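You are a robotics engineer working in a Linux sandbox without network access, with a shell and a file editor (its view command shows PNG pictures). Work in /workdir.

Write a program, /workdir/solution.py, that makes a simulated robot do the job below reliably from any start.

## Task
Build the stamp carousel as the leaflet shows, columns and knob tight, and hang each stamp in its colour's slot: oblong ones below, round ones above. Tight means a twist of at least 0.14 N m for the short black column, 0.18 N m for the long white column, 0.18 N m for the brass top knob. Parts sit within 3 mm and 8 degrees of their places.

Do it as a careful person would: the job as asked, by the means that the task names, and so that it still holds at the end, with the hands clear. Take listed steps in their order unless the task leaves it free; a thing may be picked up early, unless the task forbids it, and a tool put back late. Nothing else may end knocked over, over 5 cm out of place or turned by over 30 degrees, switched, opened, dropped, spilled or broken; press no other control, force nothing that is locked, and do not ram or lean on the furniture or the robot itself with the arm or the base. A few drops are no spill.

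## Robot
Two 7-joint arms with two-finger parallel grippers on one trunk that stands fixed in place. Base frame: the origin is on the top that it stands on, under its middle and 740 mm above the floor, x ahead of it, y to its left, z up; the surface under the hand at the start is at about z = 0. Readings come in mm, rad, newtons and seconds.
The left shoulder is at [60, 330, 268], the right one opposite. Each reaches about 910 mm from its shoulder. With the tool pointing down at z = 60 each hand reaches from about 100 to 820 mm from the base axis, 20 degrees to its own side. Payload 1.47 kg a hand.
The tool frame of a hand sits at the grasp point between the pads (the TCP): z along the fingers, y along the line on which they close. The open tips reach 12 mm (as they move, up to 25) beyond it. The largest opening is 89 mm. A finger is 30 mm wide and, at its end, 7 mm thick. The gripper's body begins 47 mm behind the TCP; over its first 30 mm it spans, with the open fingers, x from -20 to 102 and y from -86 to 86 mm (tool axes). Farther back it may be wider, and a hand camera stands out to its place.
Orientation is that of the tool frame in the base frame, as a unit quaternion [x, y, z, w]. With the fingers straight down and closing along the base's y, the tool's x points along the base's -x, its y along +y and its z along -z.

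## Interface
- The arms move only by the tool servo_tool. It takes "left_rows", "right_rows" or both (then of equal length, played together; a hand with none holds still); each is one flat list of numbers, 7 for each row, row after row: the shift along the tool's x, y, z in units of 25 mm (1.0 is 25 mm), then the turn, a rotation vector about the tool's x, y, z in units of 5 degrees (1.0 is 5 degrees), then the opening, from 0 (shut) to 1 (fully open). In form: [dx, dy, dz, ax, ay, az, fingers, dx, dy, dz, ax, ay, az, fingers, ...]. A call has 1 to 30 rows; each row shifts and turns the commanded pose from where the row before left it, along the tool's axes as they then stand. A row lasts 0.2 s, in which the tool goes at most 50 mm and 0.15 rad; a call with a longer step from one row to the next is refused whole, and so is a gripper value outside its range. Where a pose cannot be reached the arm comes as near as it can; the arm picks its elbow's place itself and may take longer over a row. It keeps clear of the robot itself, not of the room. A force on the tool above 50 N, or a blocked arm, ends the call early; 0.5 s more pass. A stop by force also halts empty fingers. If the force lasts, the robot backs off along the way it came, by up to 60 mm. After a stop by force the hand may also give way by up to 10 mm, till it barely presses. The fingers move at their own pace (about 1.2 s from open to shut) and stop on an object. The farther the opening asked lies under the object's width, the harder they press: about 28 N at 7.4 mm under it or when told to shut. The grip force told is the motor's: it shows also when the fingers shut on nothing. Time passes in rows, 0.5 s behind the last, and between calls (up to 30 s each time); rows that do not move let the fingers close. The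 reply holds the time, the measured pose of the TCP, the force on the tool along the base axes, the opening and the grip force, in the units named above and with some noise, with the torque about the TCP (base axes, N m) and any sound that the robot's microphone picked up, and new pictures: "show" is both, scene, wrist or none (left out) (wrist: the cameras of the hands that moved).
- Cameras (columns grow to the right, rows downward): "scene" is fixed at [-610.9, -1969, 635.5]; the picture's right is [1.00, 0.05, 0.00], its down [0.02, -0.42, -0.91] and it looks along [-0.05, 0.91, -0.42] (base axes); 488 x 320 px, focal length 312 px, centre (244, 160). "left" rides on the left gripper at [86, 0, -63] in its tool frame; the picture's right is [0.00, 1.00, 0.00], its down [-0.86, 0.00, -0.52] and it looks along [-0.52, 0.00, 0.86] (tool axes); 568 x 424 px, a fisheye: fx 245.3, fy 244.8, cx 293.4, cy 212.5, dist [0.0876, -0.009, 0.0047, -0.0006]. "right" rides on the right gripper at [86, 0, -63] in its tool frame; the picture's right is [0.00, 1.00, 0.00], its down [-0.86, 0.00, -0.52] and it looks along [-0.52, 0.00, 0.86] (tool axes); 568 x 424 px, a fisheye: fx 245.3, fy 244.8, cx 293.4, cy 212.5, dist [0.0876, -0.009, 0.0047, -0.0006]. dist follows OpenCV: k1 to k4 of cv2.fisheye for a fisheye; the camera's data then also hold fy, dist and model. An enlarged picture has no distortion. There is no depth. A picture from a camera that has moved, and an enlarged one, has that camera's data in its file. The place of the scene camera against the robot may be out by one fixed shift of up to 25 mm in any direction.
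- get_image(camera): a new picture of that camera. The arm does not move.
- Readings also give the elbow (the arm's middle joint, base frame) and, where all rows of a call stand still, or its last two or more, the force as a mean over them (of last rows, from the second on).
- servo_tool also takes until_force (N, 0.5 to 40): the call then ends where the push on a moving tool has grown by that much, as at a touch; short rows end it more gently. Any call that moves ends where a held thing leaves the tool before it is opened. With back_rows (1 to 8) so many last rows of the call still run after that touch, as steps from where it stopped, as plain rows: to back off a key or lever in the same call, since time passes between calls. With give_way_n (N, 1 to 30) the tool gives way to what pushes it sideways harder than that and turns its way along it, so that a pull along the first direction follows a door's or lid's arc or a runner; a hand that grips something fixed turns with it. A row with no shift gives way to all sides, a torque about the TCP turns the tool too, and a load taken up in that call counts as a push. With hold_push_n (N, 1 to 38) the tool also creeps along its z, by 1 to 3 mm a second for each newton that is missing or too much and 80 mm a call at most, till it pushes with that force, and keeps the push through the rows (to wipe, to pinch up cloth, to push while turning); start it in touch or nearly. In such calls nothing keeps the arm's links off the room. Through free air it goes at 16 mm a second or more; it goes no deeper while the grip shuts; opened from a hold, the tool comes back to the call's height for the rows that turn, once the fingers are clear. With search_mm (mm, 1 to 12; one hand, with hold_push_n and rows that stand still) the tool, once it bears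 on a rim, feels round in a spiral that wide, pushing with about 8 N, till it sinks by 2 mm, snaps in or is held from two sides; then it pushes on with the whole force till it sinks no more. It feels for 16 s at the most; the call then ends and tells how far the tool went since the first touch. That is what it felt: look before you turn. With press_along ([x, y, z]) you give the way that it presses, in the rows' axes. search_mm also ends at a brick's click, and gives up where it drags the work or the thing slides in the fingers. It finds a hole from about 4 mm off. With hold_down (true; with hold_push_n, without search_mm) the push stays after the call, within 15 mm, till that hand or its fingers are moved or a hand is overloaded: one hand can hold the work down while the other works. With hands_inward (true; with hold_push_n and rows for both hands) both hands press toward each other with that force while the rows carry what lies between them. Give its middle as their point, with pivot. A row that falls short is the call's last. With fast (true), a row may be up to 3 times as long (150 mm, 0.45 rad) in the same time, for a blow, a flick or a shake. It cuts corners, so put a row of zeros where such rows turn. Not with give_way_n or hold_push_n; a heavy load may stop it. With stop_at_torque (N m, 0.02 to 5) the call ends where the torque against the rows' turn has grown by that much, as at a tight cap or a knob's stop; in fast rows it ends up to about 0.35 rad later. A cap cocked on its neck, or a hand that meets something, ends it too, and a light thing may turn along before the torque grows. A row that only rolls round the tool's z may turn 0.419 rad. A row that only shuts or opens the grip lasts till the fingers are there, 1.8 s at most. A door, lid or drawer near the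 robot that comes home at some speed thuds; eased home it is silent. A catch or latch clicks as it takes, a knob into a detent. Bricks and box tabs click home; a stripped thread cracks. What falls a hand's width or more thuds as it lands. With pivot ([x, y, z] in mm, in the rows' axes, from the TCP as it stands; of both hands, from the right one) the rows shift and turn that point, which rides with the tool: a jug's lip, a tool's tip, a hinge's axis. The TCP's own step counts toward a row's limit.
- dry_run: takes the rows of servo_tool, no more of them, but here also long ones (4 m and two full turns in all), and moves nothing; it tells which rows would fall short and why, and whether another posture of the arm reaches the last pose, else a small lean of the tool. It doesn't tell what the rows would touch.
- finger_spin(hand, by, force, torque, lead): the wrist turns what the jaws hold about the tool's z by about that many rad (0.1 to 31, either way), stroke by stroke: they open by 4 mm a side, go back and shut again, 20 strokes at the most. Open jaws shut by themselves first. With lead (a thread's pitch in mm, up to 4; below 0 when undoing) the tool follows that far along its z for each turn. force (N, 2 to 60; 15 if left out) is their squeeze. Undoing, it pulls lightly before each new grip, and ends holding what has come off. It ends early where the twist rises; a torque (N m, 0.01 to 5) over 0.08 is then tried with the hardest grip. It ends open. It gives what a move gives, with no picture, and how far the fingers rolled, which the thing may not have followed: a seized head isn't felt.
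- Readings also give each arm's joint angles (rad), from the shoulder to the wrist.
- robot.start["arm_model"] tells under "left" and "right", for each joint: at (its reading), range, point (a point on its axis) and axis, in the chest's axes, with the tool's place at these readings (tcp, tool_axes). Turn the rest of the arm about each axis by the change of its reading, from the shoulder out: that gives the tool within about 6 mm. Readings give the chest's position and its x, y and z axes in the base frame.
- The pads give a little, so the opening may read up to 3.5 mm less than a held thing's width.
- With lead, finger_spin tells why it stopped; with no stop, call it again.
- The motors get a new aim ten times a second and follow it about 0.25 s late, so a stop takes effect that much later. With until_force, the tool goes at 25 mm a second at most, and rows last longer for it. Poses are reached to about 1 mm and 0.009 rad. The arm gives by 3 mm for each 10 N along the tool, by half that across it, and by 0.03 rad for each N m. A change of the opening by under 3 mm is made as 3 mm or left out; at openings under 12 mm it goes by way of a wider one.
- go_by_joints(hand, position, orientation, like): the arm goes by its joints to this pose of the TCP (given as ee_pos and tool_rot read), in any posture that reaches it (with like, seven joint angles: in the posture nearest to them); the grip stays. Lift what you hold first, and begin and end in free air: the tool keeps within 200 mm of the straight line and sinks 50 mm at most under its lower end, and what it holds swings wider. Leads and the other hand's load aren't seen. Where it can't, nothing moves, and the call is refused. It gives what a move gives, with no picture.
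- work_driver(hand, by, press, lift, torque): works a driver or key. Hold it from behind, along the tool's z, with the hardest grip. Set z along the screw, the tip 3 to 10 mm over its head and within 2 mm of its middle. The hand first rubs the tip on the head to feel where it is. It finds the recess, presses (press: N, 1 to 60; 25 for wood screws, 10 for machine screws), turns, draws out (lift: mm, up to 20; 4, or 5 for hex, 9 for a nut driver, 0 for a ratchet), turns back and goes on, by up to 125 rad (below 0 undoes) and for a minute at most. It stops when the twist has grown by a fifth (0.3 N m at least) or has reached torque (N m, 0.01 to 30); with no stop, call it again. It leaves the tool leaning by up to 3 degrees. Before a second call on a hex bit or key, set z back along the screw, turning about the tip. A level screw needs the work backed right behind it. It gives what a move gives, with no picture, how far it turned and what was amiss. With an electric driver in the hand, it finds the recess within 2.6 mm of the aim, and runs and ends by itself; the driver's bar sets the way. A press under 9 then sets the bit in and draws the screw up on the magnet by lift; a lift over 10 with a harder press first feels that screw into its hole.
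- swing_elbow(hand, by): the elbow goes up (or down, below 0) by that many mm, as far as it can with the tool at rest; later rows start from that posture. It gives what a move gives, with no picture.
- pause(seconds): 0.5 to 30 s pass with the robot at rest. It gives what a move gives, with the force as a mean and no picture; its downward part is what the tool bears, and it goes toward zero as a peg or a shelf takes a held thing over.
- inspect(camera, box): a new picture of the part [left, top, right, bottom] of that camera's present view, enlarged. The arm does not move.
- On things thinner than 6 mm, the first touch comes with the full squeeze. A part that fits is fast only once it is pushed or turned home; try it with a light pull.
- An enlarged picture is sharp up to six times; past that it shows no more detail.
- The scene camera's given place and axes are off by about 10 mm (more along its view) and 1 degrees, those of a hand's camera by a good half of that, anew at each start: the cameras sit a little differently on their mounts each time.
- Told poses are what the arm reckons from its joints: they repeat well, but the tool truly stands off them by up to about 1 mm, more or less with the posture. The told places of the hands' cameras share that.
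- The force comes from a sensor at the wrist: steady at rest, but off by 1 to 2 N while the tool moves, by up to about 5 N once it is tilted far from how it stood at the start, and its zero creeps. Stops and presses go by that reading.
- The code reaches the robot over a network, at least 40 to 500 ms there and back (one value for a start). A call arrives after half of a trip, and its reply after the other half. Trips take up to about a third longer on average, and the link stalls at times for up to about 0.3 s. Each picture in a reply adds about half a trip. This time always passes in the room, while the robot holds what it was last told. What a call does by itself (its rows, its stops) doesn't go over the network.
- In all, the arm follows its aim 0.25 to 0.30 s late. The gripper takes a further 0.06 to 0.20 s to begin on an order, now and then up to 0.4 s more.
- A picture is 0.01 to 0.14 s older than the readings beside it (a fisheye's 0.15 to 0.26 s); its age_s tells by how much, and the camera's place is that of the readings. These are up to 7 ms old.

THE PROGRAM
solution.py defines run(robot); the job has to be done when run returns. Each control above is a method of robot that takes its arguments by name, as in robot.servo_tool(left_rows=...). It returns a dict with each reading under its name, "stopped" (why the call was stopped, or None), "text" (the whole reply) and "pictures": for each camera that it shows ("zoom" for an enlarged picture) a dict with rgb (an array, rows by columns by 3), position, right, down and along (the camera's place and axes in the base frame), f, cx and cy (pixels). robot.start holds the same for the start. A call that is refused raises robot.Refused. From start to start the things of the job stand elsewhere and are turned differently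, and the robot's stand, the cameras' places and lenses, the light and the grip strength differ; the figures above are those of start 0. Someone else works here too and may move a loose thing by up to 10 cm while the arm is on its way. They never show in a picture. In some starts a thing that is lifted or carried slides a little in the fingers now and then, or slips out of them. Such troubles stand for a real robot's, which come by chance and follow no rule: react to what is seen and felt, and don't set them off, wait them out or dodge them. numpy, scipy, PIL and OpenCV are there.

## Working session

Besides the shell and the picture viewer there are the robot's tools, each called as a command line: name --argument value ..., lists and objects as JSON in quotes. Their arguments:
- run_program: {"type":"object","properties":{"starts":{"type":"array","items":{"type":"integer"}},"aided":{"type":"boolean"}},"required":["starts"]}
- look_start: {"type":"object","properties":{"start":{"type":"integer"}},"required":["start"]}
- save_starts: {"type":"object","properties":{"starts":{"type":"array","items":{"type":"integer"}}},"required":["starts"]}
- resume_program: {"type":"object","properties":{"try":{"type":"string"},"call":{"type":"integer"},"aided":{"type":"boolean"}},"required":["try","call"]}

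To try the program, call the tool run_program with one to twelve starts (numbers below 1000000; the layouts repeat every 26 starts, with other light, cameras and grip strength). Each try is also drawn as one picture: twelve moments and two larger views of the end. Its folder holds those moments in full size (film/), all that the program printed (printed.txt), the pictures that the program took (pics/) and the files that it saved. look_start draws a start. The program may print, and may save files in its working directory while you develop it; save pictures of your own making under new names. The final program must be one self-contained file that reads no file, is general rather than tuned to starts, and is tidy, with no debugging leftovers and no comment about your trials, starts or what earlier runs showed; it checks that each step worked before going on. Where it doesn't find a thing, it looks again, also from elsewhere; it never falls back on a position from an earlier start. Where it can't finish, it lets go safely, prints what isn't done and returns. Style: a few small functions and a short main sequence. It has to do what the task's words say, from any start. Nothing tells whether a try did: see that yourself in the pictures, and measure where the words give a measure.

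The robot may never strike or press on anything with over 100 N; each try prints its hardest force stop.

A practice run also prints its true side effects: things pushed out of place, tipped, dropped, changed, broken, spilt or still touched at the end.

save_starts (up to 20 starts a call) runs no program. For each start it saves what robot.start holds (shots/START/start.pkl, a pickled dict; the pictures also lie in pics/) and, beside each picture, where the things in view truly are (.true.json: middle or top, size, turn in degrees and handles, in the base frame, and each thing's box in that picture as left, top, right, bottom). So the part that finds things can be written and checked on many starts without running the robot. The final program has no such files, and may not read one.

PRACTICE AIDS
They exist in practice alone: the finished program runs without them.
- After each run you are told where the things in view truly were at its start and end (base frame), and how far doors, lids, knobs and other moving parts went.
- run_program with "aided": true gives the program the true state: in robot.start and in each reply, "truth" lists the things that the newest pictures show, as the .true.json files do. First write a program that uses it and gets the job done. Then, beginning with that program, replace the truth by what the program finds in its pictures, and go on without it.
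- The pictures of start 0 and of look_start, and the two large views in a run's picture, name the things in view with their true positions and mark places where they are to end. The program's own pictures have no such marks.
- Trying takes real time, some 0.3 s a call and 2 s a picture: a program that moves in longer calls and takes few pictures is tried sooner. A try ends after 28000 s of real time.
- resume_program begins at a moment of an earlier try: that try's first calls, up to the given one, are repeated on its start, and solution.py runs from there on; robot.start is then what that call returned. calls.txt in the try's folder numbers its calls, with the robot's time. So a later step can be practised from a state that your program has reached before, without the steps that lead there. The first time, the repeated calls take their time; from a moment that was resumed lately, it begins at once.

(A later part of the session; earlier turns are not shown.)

```bash
cd /workdir && cat src/25_vision.py src/30_hand.py
```

```text
# ---------------------------------------------------------------- seeing

HUES = {  # logs of red over green and of blue over both, against the table's colour; pale and full shades
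    'table': [(0, 0), (-0.04, 0.15), (0.02, -0.1)], 'wood': [(0.13, -0.22), (0.22, -0.42)],
    'red': [(0.5, -0.25), (0.95, -0.55)], 'orange': [(0.46, -0.72), (0.58, -1.2)],
    'yellow': [(0.12, -0.75), (0.18, -1.25)], 'green': [(-0.4, -0.06), (-0.75, -0.15)],
    'teal': [(-0.5, 0.35), (-1.05, 0.67)], 'blue': [(-0.17, 0.6), (-0.42, 1.0)],
    'purple': [(0.22, 0.35), (0.43, 0.62)]}
BITS = {name: 1 << k for k, name in enumerate([*HUES, 'black', 'grey', 'white', 'steel', 'not grey'])}
BITS['paper'], BITS['wood or paper'] = BITS['table'] | BITS['white'], BITS['wood'] | BITS['white']
BITS['wood in any light'] = BITS['wood'] | BITS['yellow'] | BITS['orange']


def hues(rgb):
    red, green, blue = np.moveaxis(np.log(rgb + 0.06), -1, 0)
    return red - green, blue - (red + green) / 2, np.maximum(np.maximum(red, green), blue) - 0.06


def name_colours(rgb):
    """For each pixel, the bits of the colours that it may have; the picture is given in units of the table's colour."""
    warm, cool, light = hues(cv2.GaussianBlur(rgb, (0, 0), 0.7))
    codes = np.array([BITS[name] for name, shades in HUES.items() for _ in shades], np.uint16)
    bits = codes[np.argmin([(warm - a) ** 2 + (cool - b) ** 2 for shades in HUES.values() for a, b in shades], 0)]
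    cool = cool - 0.08 * light
    bare = ((np.abs(warm) < 0.05) & (np.abs(cool) < 0.035) & (light > -0.8)).astype(np.float32)
    light = light - cv2.blur(light * bare, (91, 91)) / (cv2.blur(bare, (91, 91)) + 0.05)
    plain = bits == BITS['table']
    bits[plain] = 0
    for name, rule in dict(table=(cool < 0.05) & (light > -0.9), black=(light - 1.5 * cool < -0.66) & (light < -0.35),
                           grey=(cool > 0.075) & (light > -0.7), steel=(cool > 0.04) | (light < -0.5),
                           white=(light + 7 * cool > 0.36) & (light > -0.35)).items():
        bits[plain & rule] |= BITS[name]
    bits[bits & BITS['grey'] == 0] |= BITS['not grey']
    return bits


class View:
    """A picture of a hand's camera."""

    def __init__(self, hand, picture):
        self.hand, self.picture = hand, picture
        self.told_axes = np.array([picture['right'], picture['down'], picture['along']], float)
        self.focal, self.centre = np.array([[picture['f'], picture['fy']], [picture['cx'], picture['cy']]])
        self.rgb, self.robot = picture['rgb'], Solids(hand.screens())
        pixels = np.mgrid[4:self.rgb.shape[1]:8, 4:self.rgb.shape[0]:8].reshape(2, -1).T
        pixels = pixels[self.shows_table(pixels, hand.cell.screens())]
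        if len(pixels) > 60:
            samples = self.rgb[pixels[:, 1], pixels[:, 0]].astype(float)
            samples = samples[samples.max(1) > 0.6 * np.percentile(samples.max(1), 80)]
            warm, cool, _ = hues(samples / 120)
            typical = np.argsort(cool)[len(cool) // 6:len(cool) // 3]
            alike = np.hypot(warm - np.median(warm[typical]), cool - np.median(cool[typical]))
            hand.table_colour = np.median(samples[alike <= max(0.05, alike.min())], 0).astype(np.float32)
        self.table_colour = hand.table_colour
        self.bits = name_colours(self.rgb / self.table_colour)

    @property
    def eye(self):
        return self.picture['position'] - self.hand.bias + self.hand.mount[:3] @ self.told_axes

    @property
    def axes(self):
        return cv2.Rodrigues(self.hand.mount[3:])[0] @ self.told_axes

    def bend(self, angle):
        (a, b, c, d), square = self.picture['dist'], angle ** 2
        return 1 + square * (a + square * (b + square * (c + square * d)))

    def project(self, points):
        local = (points - self.eye) @ self.axes.T
        off = np.hypot(local[..., :1], local[..., 1:2]) + 1e-9
        angle = np.minimum(np.arctan2(off, local[..., 2:]), 1.7)
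        return local[..., :2] * (angle * self.bend(angle) / off) * self.focal + self.centre

    def on_plane(self, pixels, height):
        flat = (pixels - self.centre) / self.focal
        angle = off = np.hypot(flat[:, :1], flat[:, 1:]) + 1e-9
        for _ in range(8):
            angle = off / self.bend(angle)
        rays = np.c_[flat / off * np.sin(angle), np.cos(angle)] @ self.axes
        return self.eye + rays * (height - self.eye[2]) / np.minimum(rays[:, 2:], -1e-3)

    def framed(self, pixels):
        """Whether pixels lie within the picture and the lens's circle."""
        height, width = self.rgb.shape[:2]
        u, v = pixels[..., 0], pixels[..., 1]
        return ((u > 3) & (u < width - 4) & (v > 3) & (v < height - 4)
                & (np.hypot(u - self.centre[0], v - self.centre[1]) < 0.48 * width))

    def shows(self, points, screens):
        seen = self.framed(self.project(points))
        for solids in (self.robot, screens):
            if seen.any():
                seen[seen] = ~solids.hide(points[seen], self.eye).any(0)
        return seen

    def shows_table(self, pixels, screens):
        points = self.on_plane(pixels, 0.5)
        clear = self.hand.cell.on_table(points)
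        clear[clear] = self.shows(points[clear], screens)
        return clear

    def index(self, pixels):
        u, v = np.moveaxis(np.rint(pixels).astype(int), -1, 0)
        return v.clip(0, self.rgb.shape[0] - 1), u.clip(0, self.rgb.shape[1] - 1)

    def has(self, pixels, colour):
        return self.bits[self.index(pixels)] & BITS[colour] > 0

    def outline(self, corners):
        """Points on the outline of a convex body, their pixels and the outward normals there."""
        middle, eye = corners.mean(0), self.eye
        local = (corners - eye) @ frame(middle - eye, self.axes[1] + 0.01)
        flat = local[:, :2] / np.maximum(local[:, 2:], 1)
        hull = cv2.convexHull(np.float32(1000 * flat), returnPoints=False)[:, 0]
        hull = np.r_[hull, hull[0]]
        run = np.r_[0, np.cumsum(np.linalg.norm(np.diff(self.project(corners[hull]), axis=0), axis=1))]
        count = int(np.clip(run[-1] / 4, 12, 90))
        at = (np.arange(count) + np.array([[0.5], [0.4], [0.6]])) / count * run[-1]
        points = np.stack([np.interp(at, run, corners[hull, k]) for k in range(3)], 2)
        pixels, before, after = self.project(points)
        normals = unit((after - before)[:, ::-1] * [1, -1])
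        normals *= np.sign(((pixels - self.project(middle)) * normals).sum(1, keepdims=True))
        return points[0], pixels, normals

    def edges(self, pixels, normals, colour, reach):
        """How far along each normal the edge of that colour lies, and how well it looks the part."""
        steps = np.arange(-2 * reach - 4, 2 * reach + 5) / 2
        lines = np.float32(pixels[:, None] + steps[:, None] * normals[:, None])
        shades = cv2.remap(self.rgb, lines[..., 0], lines[..., 1], cv2.INTER_CUBIC).astype(float)
        slope = np.linalg.norm(shades[:, 4:] - shades[:, :-4], axis=2)
        match = self.has(lines, colour)
        inside, outside = match[:, :-8] | match[:, 1:-7], ~match[:, 8:]
        before, here, after = slope[:, 1:-3], slope[:, 2:-2], slope[:, 3:-1]
        contrast = here / (shades[:, 4:-4].sum(2) / 3 + 25) * (here >= before) * (here >= after)
        merit = np.sqrt(contrast) * (0.35 + inside) * (0.7 + outside) * np.exp(-0.7 * (steps[4:-4] / reach) ** 2)
        best = np.arange(len(pixels)), merit.argmax(1)
        shift = (before - after)[best] / ((before - 2 * here + after)[best] - 1e-6)
        return (steps[4:-4][best[1]] + shift.clip(-2, 2) / 4,
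                (contrast[best] > 0.06) * (0.4 + 0.6 * inside[best]) * (0.6 + 0.4 * outside[best]))


class Trace:
    """The edges that a view shows near the outline of a thing in a supposed pose."""

    def __init__(self, view, thing, pose, screens, reach):
        kind, bodies, found = thing.kind, thing.kind.parts + thing.kind.labels, []
        own = Solids(thing.solids(pose, bodies))
        self.view, self.scale = view, view.picture['f'] / np.linalg.norm(pose @ kind.main.middle - view.eye)
        for index, part in enumerate(bodies + kind.marks + kind.details):
            points, pixels, normals = view.outline(pose @ part.corners)
            seen = view.shows(points, screens) & ~own.hide(points, view.eye)[np.arange(len(bodies)) != index].any(0)
            off, merit = view.edges(pixels, normals, part.colour, int(np.clip(reach * self.scale, 2, 14)))
            found.append(np.c_[pose.inverse() @ points, normals, pixels + off[:, None] * normals, merit,
                               np.full(len(off), -1 if part in kind.marks else index)][seen])
        found = np.vstack(found)
        self.points, self.normals, self.pixels = found[:, :3], found[:, 3:5], found[:, 5:7]
        self.merit, self.part = found[:, 7], found[:, 8]

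    def misses(self, pose):
        return ((self.view.project(pose @ self.points) - self.pixels) * self.normals).sum(1)

    def agreement(self, pose):
        return self.merit * np.exp(-(self.misses(pose) / (1.1 + 0.7 * self.scale)) ** 2)


def fit(views, thing, pose, screens, freedom, axes=np.eye(3), reaches=(5, 3, 1.5)):
    """Moves a thing's pose, by about the given freedom along and round the axes, till its outline meets the edges.
    Returns the pose and the share of the outline that is borne out."""
    pivot, state = Pose(pose @ thing.kind.main.middle, axes), np.zeros(6)
    local = pivot.inverse() @ pose
    foot = pose @ thing.kind.parts[0].probes
    hidden = thing.kind.labels and all(view.shows(foot, screens).mean() < 0.3 for view in views)
    if thing.kind.turns == 1 or hidden:  # the turn about its own axis does not show
        freedom = freedom * np.r_[1, 1, 1, np.abs(pose.axis @ axes) < 0.7]

    def moved(x):
        return pivot.nudged((x * freedom)[:3], (x * freedom)[3:]) @ local

    for reach in reaches:
        traces = [Trace(view, thing, moved(state), screens, reach) for view in views]
        weight = np.concatenate([trace.merit for trace in traces])
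        if weight.sum() < 6:
            return pose, 0.0
        for _ in range(4):
            trials = [np.concatenate([trace.misses(trial) for trace in traces])
                      for trial in map(moved, state + 1e-3 * np.eye(7, 6, -1))]
            slopes = (np.array(trials[1:]) - trials[0]) / 1e-3
            pull = slopes * weight / (1 + (trials[0] / (0.3 * reach + 0.3)) ** 2)
            state = state - np.linalg.solve(pull @ slopes.T + np.eye(6), pull @ trials[0] + state)
    pose = moved(state)
    agreement = np.concatenate([trace.agreement(pose) for trace in traces])
    part = np.concatenate([trace.part for trace in traces])
    shares = [agreement[part == k].mean() for k in thing.kind.telling if (part == k).sum() > 4]
    return pose, (agreement.mean() + min(shares, default=0)) / 2 * min(1, len(part) / 25)


def likeness(view, kind, origins, axes, screens=None, stride=1):
    """For many poses at once, how much of a thing's inside has the right colour; what is out of sight counts half."""
    score, weight = 0, 0
    for part in kind.parts + kind.marks:
        points = origins[..., None, :] + part.probes[::8 if part in kind.marks else stride] @ np.swapaxes(axes, -1, -2)
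        pixels = view.project(points)
        shaded, credit = ('table', 0.7 if kind.faint else 0.4) if part.colour == 'white' else (kind.main.colour, 0.4)
        match = np.maximum(view.has(pixels, part.colour), credit * view.has(pixels, shaded))
        if kind.labels and part is kind.parts[0]:  # a label that faces up has the table's colour in the shade
            match = np.maximum(match, 0.7 * view.has(pixels, 'paper') * (axes[..., 2, :1] > 0.7))
        seen = view.shows(points, screens) if screens else view.framed(pixels)
        share = 0.3 if min(part.half) < 4.5 and part is not kind.main else 1
        score, weight = score + share * np.where(seen, match, 0.5).mean(-1), weight + share
    return score / weight


def standing_out(view, kind, origins, axes):
    """For many poses at once, how well the sides of a thing's parts stand out from what is behind them."""
    score = 0
    for part, side in product(kind.parts, (1, -1)):
        spine = part.middle + np.outer([-0.7, 0, 0.7], part.half[-1] * Z)
        spine = origins[..., None, :] + spine @ np.swapaxes(axes, -1, -2)
        across = side * unit(np.cross(axes[..., None, :, 2], spine - view.eye))
        inner, outer = (view.project(spine + (part.half[0] + step) * across) for step in (-3.5, 3.5))
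        shades = [view.rgb[view.index(pixels)].astype(np.float32) for pixels in (inner, outer)]
        contrast = np.abs(shades[0] - shades[1]).sum(-1) / (shades[0].sum(-1) + 75)
        score = score + (contrast.clip(0, 0.2) * view.has(inner, part.colour)).mean(-1)
    return score


def headings(kind, rest):
    """The axes of a thing that rests that way, for each way that it may face."""
    return np.array([turn(Z, bearing(way)) @ rest.R for way in circle(kind.turns if rest.axis[2] > 0.9 else 24)])


def guesses(view, kind, cue, rest, screens):
    """The likeliest poses, each with its score, for a thing resting that way where the colour of its cue shows."""
    middle, step = rest @ cue.middle, np.clip(cue.half[0] / 8, 3.5, 7)
    pixels = np.argwhere(view.bits[::2, ::2] & BITS[cue.colour])[:, ::-1] * 2
    spots, first = np.unique(np.rint(view.on_plane(pixels, middle[2])[:, :2] / step) @ [1, 1j], return_index=True)
    spots = np.c_[spots.real * step, spots.imag * step, np.full(len(spots), middle[2])]
    spots = spots[view.shows_table(pixels[first], screens) & (np.linalg.norm(spots - view.eye, axis=1) < 750)]
    if len(spots) == 0:
        return []
    rings = np.multiply.outer([0.65 * cue.half[0], cue.half[0] + 12], circle(8))
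    pixels = view.project(spots[:, None, None] + rings)
    inside, outside = np.where(view.framed(pixels), view.has(pixels, cue.colour), 0.6).mean(2).T
    order = np.argsort(outside - 2 * inside)
    order = order[((inside > 0.55) & (outside < 0.7))[order]][:150]
    spots, spill = spots[order], (outside[order, None] - 0.25).clip(0)
    axes = headings(kind, rest)
    origins = spots[:, None] - axes @ cue.middle
    scores, best = likeness(view, kind, origins, axes) - spill / 2, []
    while len(best) < 3 and scores.max(initial=0) > 0.55:
        spot, way = np.unravel_index(scores.argmax(), scores.shape)
        near = np.linalg.norm(spots - spots[spot], axis=1) < 1.5 * cue.half[0] + 8
        middle = np.average(origins[near, way], 0, np.exp(40 * scores[near, way]))
        best.append((scores[spot, way], Pose(middle, axes[way])))
        scores[near] = 0
    return best


# ---------------------------------------------------------------- the hands

SWEEP = np.array([600, 600, 350, 450, 250, 300, 110])  # mm that a hand may travel for a radian of each joint
BERTH = 13  # the room that the robot asks for round its links
LEEWAY = 18  # extra room between the links and the furniture, as the elbow picks its own place
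STILL = np.zeros(3), np.zeros(3)


def shortest_path(costs, free):
    """The cheapest chain of nodes from node 0 to node 1 whose legs are all free, or None."""
    while True:
        path, before = [1], dijkstra(costs, indices=0, return_predecessors=True)[1]
        if before[1] < 0:
            return None
        while path[0]:
            path.insert(0, before[path[0]])
        blocked = next((leg for leg in zip(path, path[1:]) if not free(*leg)), None)
        if blocked is None:
            return path
        costs[blocked] = np.inf


class Hand:
    """One arm with its gripper and camera."""

    def __init__(self, cell, name):
        self.cell, self.name = cell, name
        self.arm = Kinematics(cell.reply['arm_model'][name], np.array(cell.reply['chest position']))
        self.side = np.sign(self.arm.shoulder[1])
        self.bias = np.zeros(3)  # by which this arm's readings differ from the first one's
        self.mount = np.zeros(6)  # by how much the camera sits shifted and turned
        self.table_colour = np.float32([150, 140, 115])
        self.aim, self.opening = self.pose, self.width
        self.load, self.hold = None, None  # the thing held, and its pose in the tool frame
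        self.misfits = 0  # how often the load, held as it is, would not go into its place
        self.rest = None  # the posture in which it waits
        self.goal, self.barred = self.q, []  # the posture last gone to, and those that have led nowhere

    def read(self, what):
        return np.array(self.cell.reply[f'{self.name}_{what}'], float)

    @property
    def pose(self):
        return Pose(self.read('ee_pos') - self.bias, Rotation.from_quat(self.read('tool_rot')).as_matrix())

    @property
    def q(self):
        return self.read('joint angles')

    @property
    def width(self):
        return float(self.read('grip_width'))

    @property
    def other(self):
        return next(hand for hand in self.cell.hands if hand is not self)

    def end_balls(self):
        balls = hand_balls(round(self.width))
        return np.vstack([balls, placed(self.hold, self.load.kind.balls)]) if self.load else balls

    def balls(self):
        tool, near, far = self.arm.body(self.q)
        return np.vstack([near, far, placed(tool, self.end_balls())])

    def berth(self, q=None, end=None):
        """The balls that the other arm has to keep out of."""
        tool, near, far = self.arm.body(self.q if q is None else q)
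        end = placed(tool, self.end_balls() if end is None else end)
        return np.vstack([near + [0, 0, 0, BERTH], far + [0, 0, 0, BERTH + 7], end])

    def screens(self):
        """The parts of the robot that may stand in this hand's pictures, as solids."""
        tool, half, tip = self.pose, self.width / 2, fingertip(self.width)
        gripper = [(tool.nudged([0, side * (half + out), tip - back]), size) for side in (1, -1)
                   for out, back, size in [(4, 5, (16, 4, 6)), (7.5, 30, (16, 7.5, 21)), (23, 62, (18, 19, 14))]]
        gripper.append((tool.nudged([0, 0, -66]), (24, 50, 20)))
        balls = np.vstack([self.arm.body(self.q)[1], self.other.balls()])
        return gripper + [(Pose([x, y, z]), (r, r)) for x, y, z, r in balls if r > 12 and z - r < tool.p[2] + 60]

    def look(self):
        self.cell.call('pause', seconds=0.5)
        return View(self, self.cell.call('get_image', camera=self.name)['pictures'][self.name])

    def gap(self, q, solids, end, rival):
        """The room that a posture leaves to the solids, the arm itself and the balls round the other arm."""
        tool, near, far = self.arm.body(q)
        links, end = np.vstack([near[-4:], far]), placed(tool, end)
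        return min(solids.gap(np.vstack([links + [0, 0, 0, LEEWAY], end])).min(),
                   ball_gap(np.vstack([links, end]), rival), ball_gap(np.vstack([far[-5:], end]), near) - BERTH)

    def strain(self, q):
        """By how much a posture falls short of the room that the elbow needs in a straight move."""
        elbow = self.arm.body(q)[2][:5]
        return max(0, 8 - self.cell.solids().gap(elbow).min(), 300 * (0.03 - self.arm.slack(q)))

    def reach(self, poses, solids, end, margin, rival=None):
        """A posture at the first pose from which the others can be gone through with that margin, or None."""
        if any(solids.gap(placed(pose, end)).min() < margin for pose in poses[::-1]):
            return None
        rival = self.other.berth(self.other.rest) if rival is None else rival
        failed = [q for q in self.barred if alike(self.arm.chain(q)[0], poses[0])]
        for first in self.arm.postures(poses[0]) if len(failed) < 2 else ():
            if any(np.abs(first - q).max() < 0.3 for q in failed):
                continue
            q = first
            for pose in poses:
                before, q = q, self.arm.solve(pose, q)
                if (not self.arm.allows(q) or self.arm.slack(q) < min(0.12, 0.02 * margin)
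                        or np.abs(q - before).max() > 2 or self.gap(q, solids, end, rival) < margin):
                    break
            else:
                return first
        return None

    def route(self, goal, margin):
        """Postures that lead to the goal by straight moves of the joints, or None; near its ends the margin shrinks."""
        solids, end, rival, start = self.cell.solids(), self.end_balls(), self.other.berth(), self.q
        slack = [min(margin, self.gap(q, solids, end, rival) - 1.5) for q in (start, goal)]
        nodes = []
        for share in (0, 0.5, 1):
            q = start + share * (goal - start)
            nodes += [q + lift * np.array([0, -1, 0, 0, 0, np.cos(q[4]), 0]) for lift in (0.15, 0.4)]
            tool = self.arm.chain(q)[0]
            facing = bearing(tool.p - self.arm.shoulder)
            nodes += [self.arm.solve(tool + lift * Z, q) for lift in (60, 160)]
            nodes += [self.arm.folded(facing, roll, lean) for roll in {start[6], goal[6], q[6]} for lean in (0.75, 1)]

        def usable(q):
            return (self.arm.allows(q) and self.arm.ahead(q) > 85 and self.arm.chain(q)[0].p[2] > 120
                    and self.gap(q, solids, end, rival) > margin)

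        nodes = [start, goal, *filter(usable, nodes)]

        @lru_cache(None)
        def free(i, j):
            count = int(np.abs(nodes[j] - nodes[i]) @ SWEEP / 25) + 3
            way, steps = np.linspace(nodes[i], nodes[j], count), np.arange(count)
            tips = np.array([self.arm.chain(q)[0].p for q in way])
            if tips[:, 2].min() < min(tips[0, 2], tips[-1, 2]) - 35:
                return False
            rise = (steps - count / 6).clip(0)
            first, last = slack[0] if i == 0 else margin, slack[1] if j == 1 else margin
            need = np.minimum(first + rise, last + rise[::-1]).clip(None, margin)
            coarse_first = sorted(steps[1:-1], key=lambda k: k % 5)
            return all(self.gap(way[k], solids, end, rival) >= need[k] for k in coarse_first)

        for _ in range(6):
            costs = cdist(nodes, nodes, 'chebyshev') + 0.8
            path = shortest_path(costs, free)
            if path:
                return [nodes[k] for k in path[1:]]
            tries = [nodes[k] + RANDOM.normal(0, [0.3, 0.3, 0.3, 0.3, 0.2, 0.3, 0.8]) for k in (0, 1, -1) * 15]
            nodes += [q for q in tries if usable(q)][:12]
        return None

    def swing(self, q, pose=None, splits=3):
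        """Goes straight to a posture, in halves if need be."""
        start, pose = self.q, pose or self.arm.chain(q)[0]
        strays = np.linalg.norm(self.arm.chain((start + q) / 2)[0].p - (self.pose.p + pose.p) / 2) > 120
        reply = None if strays else self.cell.call(
            'go_by_joints', hand=self.name, position=(pose.p + self.bias).tolist(), like=q.tolist(),
            orientation=Rotation.from_matrix(pose.R).as_quat().tolist())
        if reply:
            self.aim = self.pose if reply['stopped'] else pose
            self.feel()
            if reply['stopped']:
                raise Trouble(reply['stopped'])
            if np.abs(self.q - q).max() > 0.9:
                raise NoWay(f'the {self.name} arm has taken another posture')
        elif splits:
            self.swing((start + q) / 2, None, splits - 1)
            self.swing(q, pose, splits - 1)
        else:
            raise NoWay(f'the {self.name} arm finds no way')

    def travel(self, goal, pose=None):
        """Goes to a posture, and to the pose meant by it, round everything that is known."""
        self.goal = goal
        try:
            route = self.route(goal, 18) or self.route(goal, 9)
            if not route:
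                raise NoWay(f'there is no free way for the {self.name} arm')
            for q in route[:-1]:
                self.swing(q)
            self.swing(goal, pose)
        except NoWay:
            self.barred.append(goal)
            raise

    def park(self):
        if np.abs(self.q - self.rest).max() > 0.3:
            self.travel(self.rest)

    def rows(self, rows, **options):
        """Plays rows of (shift in mm, turn in rad) along the tool's axes; tells whether they were cut short."""
        flat = [float(v) for shift, spin in rows
                for v in (*np.divide(shift, 25), *np.degrees(spin) / 5, min(1, self.opening / FULL_OPENING))]
        reply = self.cell.call('servo_tool', **{self.name + '_rows': flat}, **options)
        for shift, spin in rows:
            self.aim = self.aim.nudged(shift, spin)
        beyond = not reply or 'out of reach' in reply['text']
        if beyond and options:
            self.barred.append(self.goal)
        short = beyond or bool(reply['stopped'])
        if short or options.keys() - {'until_force'}:
            self.aim = self.pose
        self.feel()
        return short

    def slide(self, target, speed=150, **options):
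        """Moves the tool on a straight line; tells whether it was stopped on the way."""
        start, q = self.aim, self.arm.solve(target, self.q)
        if q is not None and self.strain(q) > self.strain(self.q) + 0.5:
            raise NoWay(f'there is no room for the {self.name} elbow')
        shift, spin = target.p - start.p, rotvec(start.R.T @ target.R)
        count = int(max(np.linalg.norm(shift) / (0.2 * speed), np.linalg.norm(spin) / 0.1)) + 1
        rows = [((start.R @ from_rotvec(spin * k / count)).T @ shift / count, spin / count) for k in range(count)]
        return any(self.rows(rows[k:k + 30], **options) for k in range(0, count, 30))

    def withdraw(self, distance):
        """Draws the hand back along its fingers, or else straight up."""
        for target in (self.aim.nudged([0, 0, -distance]), self.aim + distance * Z):
            with suppress(NoWay):
                return self.slide(target)

    def ease(self):
        """Gives way to what the load is pressed against, as the arm would otherwise spring forward later."""
        for _ in range(3):
            if np.linalg.norm(self.read('contact_force')) > 3:
                self.slide(self.aim + 0.3 * self.read('contact_force'))

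    def grip(self, opening):
        self.opening = opening
        self.rows([STILL])

    def feel(self):
        """Notices when the load has slipped out of the fingers."""
        if self.load and self.width < 14:
            thing, self.load = self.load, None
            thing.last_seen = self.pose @ self.hold
            raise Trouble(f'the {thing.name} slipped out of the fingers')

    def close_on(self, thing, pose, width, excess=3):
        """Shuts the fingers on a thing, which they centre and square up between them."""
        self.grip(0)
        if not width - 5 < self.width < width + excess:
            raise Trouble(f'the fingers did not close well on the {thing.name}')
        hold, level = self.pose.inverse() @ pose, thing.kind.tips * Z
        self.load = thing
        squared = Pose(hold @ level * [1, 0, 1], frame(hold.axis * [1, 0, 1], hold.R[:, 0])).nudged(-level)
        self.hold = squared if abs(hold.axis[1]) < 0.7 else hold
        thing.pose, thing.last_seen, thing.play, self.misfits = None, pose, 0, 0

    def give_up_load(self):
        thing, self.load = self.load, None
        thing.pose = thing.last_seen = self.pose @ self.hold
```

```bash
cd /workdir && cat src/40_cell.py; sed -n 1,300p src/50_find.py
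```

```text
# ---------------------------------------------------------------- the workplace

NEAR, FAR = np.array([[-360, -572], [428, 592]])  # the table's corners, from where the base is put out
MAST = [(Pose([-45, 0, 400], turn(Y, -0.1)), (30, 400)), (Pose([0, 0, 30]), (52, 32))]
LEAFLET_LEAN = turn(Y, 0.35)


def furniture(middle, leaflet):
    """The table, the walls behind and to its left, the cabinet to its right and the leaflet's stand, as solids.
    As long as the leaflet has not been found, a wider stretch is kept free for it."""
    foot, width = (middle + 200 * X, 290) if leaflet is None else (leaflet, 213)
    return [(Pose(middle + [0, 0, -515]), (2000, 2000, 500)),
            (Pose(middle + [FAR[0] + 500, 0, 0]), (500, 2000, 2000)),
            (Pose(middle + [0, FAR[1] + 493, 0]), (2000, 500, 2000)),
            (Pose(middle + [490, NEAR[1] - 515, 0]), (500, 500, 2000)),
            (Pose(foot, LEAFLET_LEAN).nudged([37, 0, 142]), (40, width, 142))]


class Cell:
    """The robot, and what it knows of the things round it."""

    def __init__(self, robot):
        self.robot, self.reply = robot, robot.start
        self.hands = [Hand(self, 'left'), Hand(self, 'right')]
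        self.middle, self.leaflet = None, None  # of the table, and of the leaflet's lower edge
        self.base = Thing('base', BASE)
        self.things = [self.base, *job_list(self.base)]
        self.shaken = False  # whether the carousel may have been moved
        self.doubted = False  # whether the last glance at it suggested so
        self.wound = 0.0  # how its uppermost disc was turned when the last part had been fitted
        self.kept_clear = []  # solids in which nothing is to be put down for now
        self.verdicts = {}  # what has been worked out about holds since the robot last moved

    def call(self, control, **arguments):
        """The robot's reply, or None if it refuses."""
        try:
            reply = getattr(self.robot, control)(**arguments)
        except self.robot.Refused:
            return None
        if 'left_ee_pos' in reply:
            self.reply, self.verdicts = reply, {}
        return reply

    def fixed(self, *without):
        items = [] if self.middle is None else furniture(self.middle, self.leaflet)
        items += MAST + [(Pose(hand.arm.shoulder * [1, 1, 0]), (65, 12)) for hand in self.hands]
        return items + [item for thing in self.things if thing.pose and thing not in without for item in thing.solids()]

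    def solids(self, *without):
        """What the arms have to keep clear of."""
        return Solids(self.fixed(*without))

    def screens(self, *without):
        """What may block a camera's view."""
        return Solids(self.fixed(*without) + [item for hand in self.hands if hand.load not in (None, *without)
                                              for item in hand.load.solids(hand.pose @ hand.hold)])

    def has_room(self, thing, pose):
        return self.solids().gap(placed(pose, thing.kind.balls)).min() > -6

    def on_table(self, points):
        if self.middle is None:
            return (np.abs(points[:, :2] - [250, 0]) < 350).all(1)
        spots = (points - self.middle)[:, :2]
        return ((spots > NEAR + 8) & (spots < FAR - 8)).all(1)

    def nearest_hands(self, point):
        return sorted(self.hands, key=lambda hand: apart(hand.arm.shoulder, point))

    def carrier(self):
        return next((hand for hand in self.hands if hand.load), None)

    def lost(self):
        return [thing for thing in self.things if not thing.pose and all(hand.load is not thing for hand in self.hands)]

    def loose(self):
        return [thing for thing in self.things if thing.pose and not thing.seated]

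    def carousel(self):
        return [thing for thing in self.things if thing.seated or thing.pose and thing.mounted]

    def plates(self):
        return [thing for thing in self.carousel() if thing.kind.is_plate]

    def move_carousel(self, part, pose, whole=True):
        """Takes a part's new pose: what rests on a disc follows that disc, and the rest may shift along."""
        change, shift = pose @ part.pose.inverse(), (pose.p - part.pose.p) * whole
        for thing in self.carousel():
            thing.pose = change @ thing.pose if part.keyed and thing.rests_on(part) else thing.pose + shift


# ---------------------------------------------------------------- finding things

SURE, LIKELY, SEEN = 0.5, 0.35, 0.3  # shares of a thing's outline that the pictures bear out
SLOT_PLAY = 2.4  # how far short of its slot's end a stamp may hang
# How far a pose may be out, in mm along and rad round three axes.
ROUGHLY = np.array([20, 20, 12, 0, 0, 0])
ON_TABLE = np.array([6, 6, 0, 0, 0, 0.3])
ANYHOW = np.array([6, 6, 6, 0.2, 0.2, 0.2])
IN_HAND = np.array([2, 0.15, 2, 0.005, 0.075, 0.04])
IN_SLOT = np.array([4, 1.5, 0.5, 0, 0, 0.2])
ON_STUD = np.array([2, 2, 0, 0, 0, 0.08])
ON_THREAD = np.array([0.7, 0.7, 3, 0.01, 0.01, 0])
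MOUNT_SPREAD = np.array([6, 6, 8, 0.012, 0.012, 0.012])


def base_in(cell, view):
    """The base's pose in a view of an uncorrected camera, with the quality of that find."""
    best, screens = (0, None), cell.screens(cell.base)
    for _, guess in guesses(view, BASE, BASE.main, Pose(), screens):
        pose, quality = fit([view], cell.base, guess, screens, ROUGHLY, reaches=(14, 10, 6, 3))
        around = view.project(pose @ (90 * circle(24)))
        quality *= (view.has(around, 'table') & view.framed(around)).mean()
        best = best_of([best, (quality, pose)])
    return best


def find_base(cell):
    """Folds the arms up, which is safe in an unknown room, and rolls the hands till one of them sees the base."""
    senses = [np.sign(hand.q[6]) for hand in cell.hands]
    for roll, (hand, sense) in product((2.5, 1.25, 0, -1.25, -2.5), zip(cell.hands, senses)):
        facing = bearing(hand.pose.p - hand.arm.shoulder)
        if hand.side > 0:
            facing = max(facing, 0.1)  # keeps the elbow off the left wall
        hand.travel(hand.arm.folded(facing, sense * roll, lean=0.7))
        quality, pose = base_in(cell, hand.look())
        if quality > 0.4:
            cell.middle = pose.p * [1, 1, 0]
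            cell.base.pose = Pose(cell.middle)
            return
    raise Trouble('the base is nowhere to be seen')


def choose_rest(cell, hand):
    """The folded posture that is swung clear of the carousel and of the other arm without passing a narrow spot."""
    postures = [hand.arm.folded(hand.side * angle) for angle in np.linspace(-0.5, 0.6, 12)]
    room = [min(35, hand.gap(q, cell.solids(), hand_balls(60), hand.other.berth())) for q in postures]
    roomy = np.flatnonzero(np.array(room) == max(room))
    choices = postures[roomy[0]:next(k + 1 for k in roomy if k + 1 not in roomy)]
    above_base = ball_row(cell.middle + 100 * Z, cell.middle + 520 * Z, 0, 9)
    hand.rest = max(reversed(choices), key=lambda q: min(175, ball_gap(hand.arm.links(q), above_base)))


def tour(cell, hand, stops):
    """Takes a picture at each stop, from the first of its poses that can be reached."""
    views = []
    for poses in stops:
        for pose in poses:
            q = hand.reach([pose], cell.solids(), hand.end_balls(), 25)
            if q is not None and cell.on_table(pose.p[None]):
                with suppress(NoWay):
                    hand.travel(q, pose)
                    views.append(hand.look())
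                    break
    return views


def overview(hand, shift=0.0):
    """Stops from which a hand sees its side of the table, looking this way and that along an arc."""
    foot, arc = hand.arm.shoulder * [1, 1, 0], [(1.3, -1), (0.35, -1), (-0.45, -1), (-0.95, 1), (-0.25, 1), (0.7, 1)]
    return [[Pose(foot + radius * heading(hand.side * (angle + shift)) + 300 * Z,
                  down(hand.side * (angle + shift + way * np.pi / 2))) for radius in (360, 300, 240)]
            for angle, way in arc]


def round_about(hand, point, heights):
    """Stops from which a hand sees a point from all sides."""
    away = bearing(point - hand.arm.shoulder)
    return [[Pose(point * [1, 1, 0] + shift * heading(away) + (height + abs(shift) / 3) * Z,
                  down(away + hand.side * (k + 0.5 - len(heights) / 2) * 2 * np.pi / len(heights)))
             for shift in (0, 50, -50, 110, -110, -200)] for k, height in enumerate(heights)]


def round_carousel(cell):
    """Stops from which a hand sees the carousel from the side, past its fingers, and the table under it."""
    return [[Pose(cell.base.pose.p + radius * heading(angle) + height * Z, down(angle + aside))
             for radius, height in ((220, 115), (170, 115), (170, 170)) for aside in (0.9, -0.9, 0)]
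            for angle in np.radians(range(30, 360, 60))]


def calibrate(cell, hand, views):
    """Corrects a hand's camera by where it sees the base from many sides; returns the base's place by this arm."""
    screens, state = cell.screens(cell.base), np.zeros(8)
    finds = [(view, *base_in(cell, view)) for view in views]
    finds = [(view, pose) for view, quality, pose in finds if quality > 0.3 and apart(pose.p, cell.base.pose.p) < 45]
    if len(finds) < 3:
        raise Trouble(f'the {hand.name} camera does not see the base')

    def misses(x):
        hand.mount = x[:6] * MOUNT_SPREAD
        pose = cell.base.pose + [*x[6:], 0]
        return np.concatenate([trace.merit * trace.misses(pose) for trace in traces] + [0.5 * x[:6]])

    for reach in (3, 2, 1.5):
        traces = [Trace(view, cell.base, pose, screens, reach) for view, pose in finds]
        state = least_squares(misses, state, loss='cauchy', f_scale=0.2 * reach, diff_step=1e-4).x
        misses(state)
        finds = [(view, cell.base.pose + [*state[6:], 0]) for view, _ in finds]
    return finds[0][1]


def find_leaflet(cell, views):
    """The middle of the leaflet's lower edge: where its rim has white paper inside and something else outside."""
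    rim = np.array([(0, y, 0) for y in range(-200, 201, 50)] + list(product([0], (-210, 210), range(20, 150, 25))))
    inward = np.where(rim[:, 2:] > 0, -np.sign(rim[:, 1:2]) * Y, Z)
    feet, scores = cell.middle + np.mgrid[170:260:3, -200:201:3, 0:1].reshape(3, -1).T, 0
    for view, side in product(views, (1, -1)):
        pixels = view.project(feet[:, None] + (rim + 6 * side * inward) @ LEAFLET_LEAN.T)
        scores = scores + side * (view.has(pixels, 'white') & view.framed(pixels)).sum(1)
    return feet[np.argmax(scores)] if scores.max() > 30 else None


def showing(views, thing, pose, screens):
    """The views that show a thing in that pose, the nearest first."""
    probes = pose @ np.vstack([part.probes for part in thing.kind.parts])
    views = [view for view in views if view.shows(probes, screens).mean() > 0.55]
    return sorted(views, key=lambda view: np.linalg.norm(view.eye - pose.p))[:4]


def colour_score(views, thing, pose, screens=None):
    """How well the views bear out a thing's colours. On the table, white has to end at a white thing's outline."""
    body, scores = thing.kind.parts[0], [likeness(view, thing.kind, pose.p, pose.R, screens) for view in views]
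    for k, view in enumerate(views if body.colour == 'white' and pose.p[2] < 50 else ()):
        _, pixels, normals = view.outline(pose @ body.corners)
        around = pixels + 5 * normals
        scores[k] *= min(1, 1.2 - (view.has(around, 'grey') & view.framed(around)).mean())
    return np.mean(scores or 0)


def settle(views, thing, guess, screens, level=True):
    """Refines a guess at a thing at rest; returns how well the views bear it out, and the pose."""
    views, freedom = showing(views, thing, guess, screens), (ON_TABLE, np.eye(3)) if level else (ANYHOW, guess.R)
    if len(views) < (1 if level else 2):
        return 0, guess
    pose, quality = fit(views, thing, guess, screens, *freedom, reaches=(9, 5, 3, 1.5))
    return quality * colour_score(views, thing, pose, screens), pose + max(0, -thing.kind.lowest(pose)) * Z


def spun(thing, pose, angle):
    return turned_about(pose, pose @ thing.kind.main.middle, angle)


def best_of(finds):
    return max(finds, key=lambda find: find[0])


def candidates(views, thing, rest, screens):
    """The likeliest poses of a thing that rests that way, each with its rating."""
    seeds = sorted([(np.linalg.norm(view.eye - pose.p) / 2000 - score, pose)
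                    for view, cue in product(views, thing.kind.cues)
                    for score, pose in guesses(view, thing.kind, cue, rest, screens)], key=lambda seed: seed[0])
    distinct = []
    for _, pose in seeds:
        if not any(apart(other.p, pose.p) < 12 and other.axis @ pose.axis > 0.9 for other in distinct):
            distinct.append(pose)
    scores, finds = [colour_score(showing(views, thing, pose, screens), thing, pose) for pose in distinct[:60]], []
    for k in np.argsort(scores)[::-1][:12]:
        if scores[k] > 0.45 and (len(finds) < 4 or max(rating for rating, _ in finds) < SURE):
            finds.append(settle(views, thing, distinct[k], screens))
    finds += [settle(views, thing, spun(thing, pose, np.pi), screens)
              for rating, pose in finds if rating > 0.25 and pose.axis[2] < 0.9]
    if finds and 0.2 < best_of(finds)[0] < 0.62:
        pose = best_of(finds)[1]
        nearby = [pose + 7 * way for way in circle(6)] + [spun(thing, pose, angle) for angle in (0.3, -0.3)]
        finds += [settle(views, thing, guess, screens) for guess in nearby]
    return finds


def on_plates(cell, views, kind, screens):
    """Guesses, by its edges, at a thing that has landed flat on a plate of the carousel or on its rim."""
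    grid, middle = np.mgrid[-120:121:5, -120:121:5, 0:1].reshape(3, -1).T, kind.height / 2 * Z
    for plate, rest in product(cell.plates(), kind.rests):
        spots = plate.pose @ (grid + plate.kind.parts[1].corners[0] * Z + (rest @ middle) * Z)
        spots = spots[(np.linalg.norm(grid, axis=1) < plate.kind.radius + 25)]
        spots, axes = spots[screens.gap(np.c_[spots, np.full(len(spots), 5)]) > 0], headings(kind, rest)
        origins = spots[:, None] - axes @ middle
        scores = sum(standing_out(view, kind, origins, axes) for view in views)
        for _ in range(3):
            spot, way = np.unravel_index(scores.argmax(), scores.shape)
            yield Pose(origins[spot, way], axes[way])
            scores[np.linalg.norm(spots - spots[spot], axis=1) < 12] = 0


def spots_for(views, part, around, screens):
    """The free points in the space round a spot that the views best agree to have the colour of that part."""
    points = around * [1, 1, 0] + np.mgrid[-140:141:5, -140:141:5, 5:226:5].reshape(3, -1).T
    colour = 'wood' if 'wood' in part.colour else part.colour
    hits = np.array([view.has(view.project(points), colour) for view in views])
    points, hits = points[hits.sum(0) > 1], hits[:, hits.sum(0) > 1]
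    votes = sum(view.shows(points, screens) * (2 * hit - 1) for view, hit in zip(views, hits))
    points = points[np.argsort(-votes)[:2000]]
    return points[screens.gap(np.c_[points, np.full(len(points), min(part.half) - 3)]) > 0][:50]


def aslant(views, kind, part, middles, screens):
    """A guess at a thing in any attitude, bred from poses that have that part near one of the middles."""
    axes = np.tile(np.eye(3), (len(middles), 1, 1))
    for shift, spin in (2, 9), (2, 0.7), (2, 0.3), (1, 0.12):
        middles, axes = np.repeat(middles, 30, 0), np.repeat(axes, 30, 0)
        middles, axes = RANDOM.normal(middles, shift), from_rotvec(RANDOM.normal(0, spin, middles.shape)) @ axes
        origins = middles - axes @ part.middle
        centres = (origins[:, None] + kind.balls[:, :3] @ np.swapaxes(axes, 1, 2)).reshape(-1, 3)
        room = np.minimum(screens.gap(np.c_[centres, 0 * centres[:, 0]]), centres[:, 2])
        room = (room.reshape(len(axes), -1) - kind.balls[:, 3]).min(1)
        scores = np.mean([likeness(view, kind, origins, axes, screens, 3) + standing_out(view, kind, origins, axes) / 4
                          for view in views], 0)
        best = np.argsort(0.01 * (np.abs(room) - 3).clip(0) - scores)[:50]
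        middles, axes = middles[best], axes[best]
    return Pose(origins[best[0]], axes[0])


def strays(cell, views, thing, screens):
    """The likeliest poses, each with its rating, of a thing that has fallen onto or against something."""
    kind, base, last, finds = thing.kind, cell.base.pose.p, thing.last_seen.p, []
    for around in [base, last] if apart(base, last) > 130 else [base]:
        near = [view for view in views if apart(view.eye, around) < 320 and view.eye[2] < 350][-14:]
        if len(near) > 2:
            poses = list(on_plates(cell, near, kind, screens)) if around is base else []
            for part in (kind.main, kind.parts[0]) if thing.hangs else (kind.main,) if kind is KNOB else ():
                middles = spots_for(near, part, around, screens)
                poses += [aslant(near, kind, part, middles, screens)] if len(middles) else []
            finds += [settle(near, thing, pose, screens, level) for pose in poses for level in (True, False)]
    return finds


def read_label(views, thing, screens):
    """Turns an oblong stamp's pose half round if the views show its label on the other side."""
    for view in views if thing.kind.labels else ():
        side = np.sign((view.eye - thing.pose.p) @ thing.pose.R[:, 0])
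        face = thing.pose @ np.array([(10 * side, y, z) for y in np.linspace(-13, 13, 9) for z in (5.5, 8, 10.5)])
        pixels = view.project(face)
        size = np.linalg.norm(pixels[12] - pixels[14]) * min(1, np.linalg.norm(pixels[1] - pixels[-2]) / 10)
        if view.shows(face, screens).all() and abs((view.eye - thing.pose.p) @ thing.pose.R[:, 0]) > 30:
            thing.label += side * (0.55 - view.has(pixels, 'wood in any light').mean()) * np.clip(size - 1, 0, 4)
    if thing.label < 0:
        thing.pose, thing.label = thing.pose @ upright([0, 0, 0], np.pi), -thing.label


def read_hole(view, thing):
    """Turns a standing knob's pose over if the view shows that its hole is at the other end."""
    if thing.kind is KNOB and abs(thing.pose.axis[2]) > 0.9:
        top_up = thing.pose.axis[2] > 0
        spots = thing.pose @ (KNOB.height * top_up * Z + np.vstack([circle(6), 3.5 * circle(10)]))
        inner, outer = (view.rgb[view.index(view.project(points))].sum(-1)
                        for points in (spots, spots[:, None] + 6.5 * circle(8)))
        if (inner < 0.6 * outer.min(1)).any() == top_up:
            thing.pose = thing.pose @ Pose(KNOB.height * Z, turn(Y, np.pi))


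def find_label(cell, thing):
    """Looks at an oblong stamp from all sides, to see which of them bears the label."""
    hand = cell.nearest_hands(thing.pose.p)[0]
    hand.other.park()
    read_label(tour(cell, hand, round_about(hand, thing.pose.p, [130] * 4)), thing, cell.screens(thing))
    thing.label = max(thing.label, 1)


def search(cell, views, lowest):
    """Looks for the lost things in the views, giving each place to the thing that suits it best.
    Returns all finds as (rating, thing, pose), the best first."""
    finds, lost = [], cell.lost()
    for thorough in (False, True):
        screens = cell.screens()
        for thing in cell.lost():
            found = [find for rest in thing.kind.rests[:None if thorough else 1]
                     for find in candidates(views, thing, rest, screens)]
            found += strays(cell, views, thing, screens) if thorough and thing.last_seen else []
            finds += [(rating, thing, pose) for rating, pose in found
                      if sum(apart(pose.p, spot) < 20 for spot in thing.not_at) < 2]
        finds.sort(key=lambda find: -find[0] - 0.1 * find[1].kind.rests_as_usual(find[2]))
        for rating, thing, pose in finds:
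            good = rating > (lowest if thorough or thing.kind.is_plate else 0.6)
            if good and not thing.pose and cell.has_room(thing, pose):
                thing.pose, thing.label = pose, 0
    for thing in lost:
        if thing.pose:
            read_label(views, thing, cell.screens(thing))
    return finds


def survey(cell):
    """Finds the base, corrects both cameras by it and finds the loose things."""
    find_base(cell)
    views, places = [], []
    for hand in cell.hands:
        choose_rest(cell, hand)
    for hand in cell.hands:
        hand.other.park()
        own = tour(cell, hand, overview(hand) + round_about(hand, cell.middle, (60, 170, 60, 170)))
        places.append(calibrate(cell, hand, own))
        views += own
```

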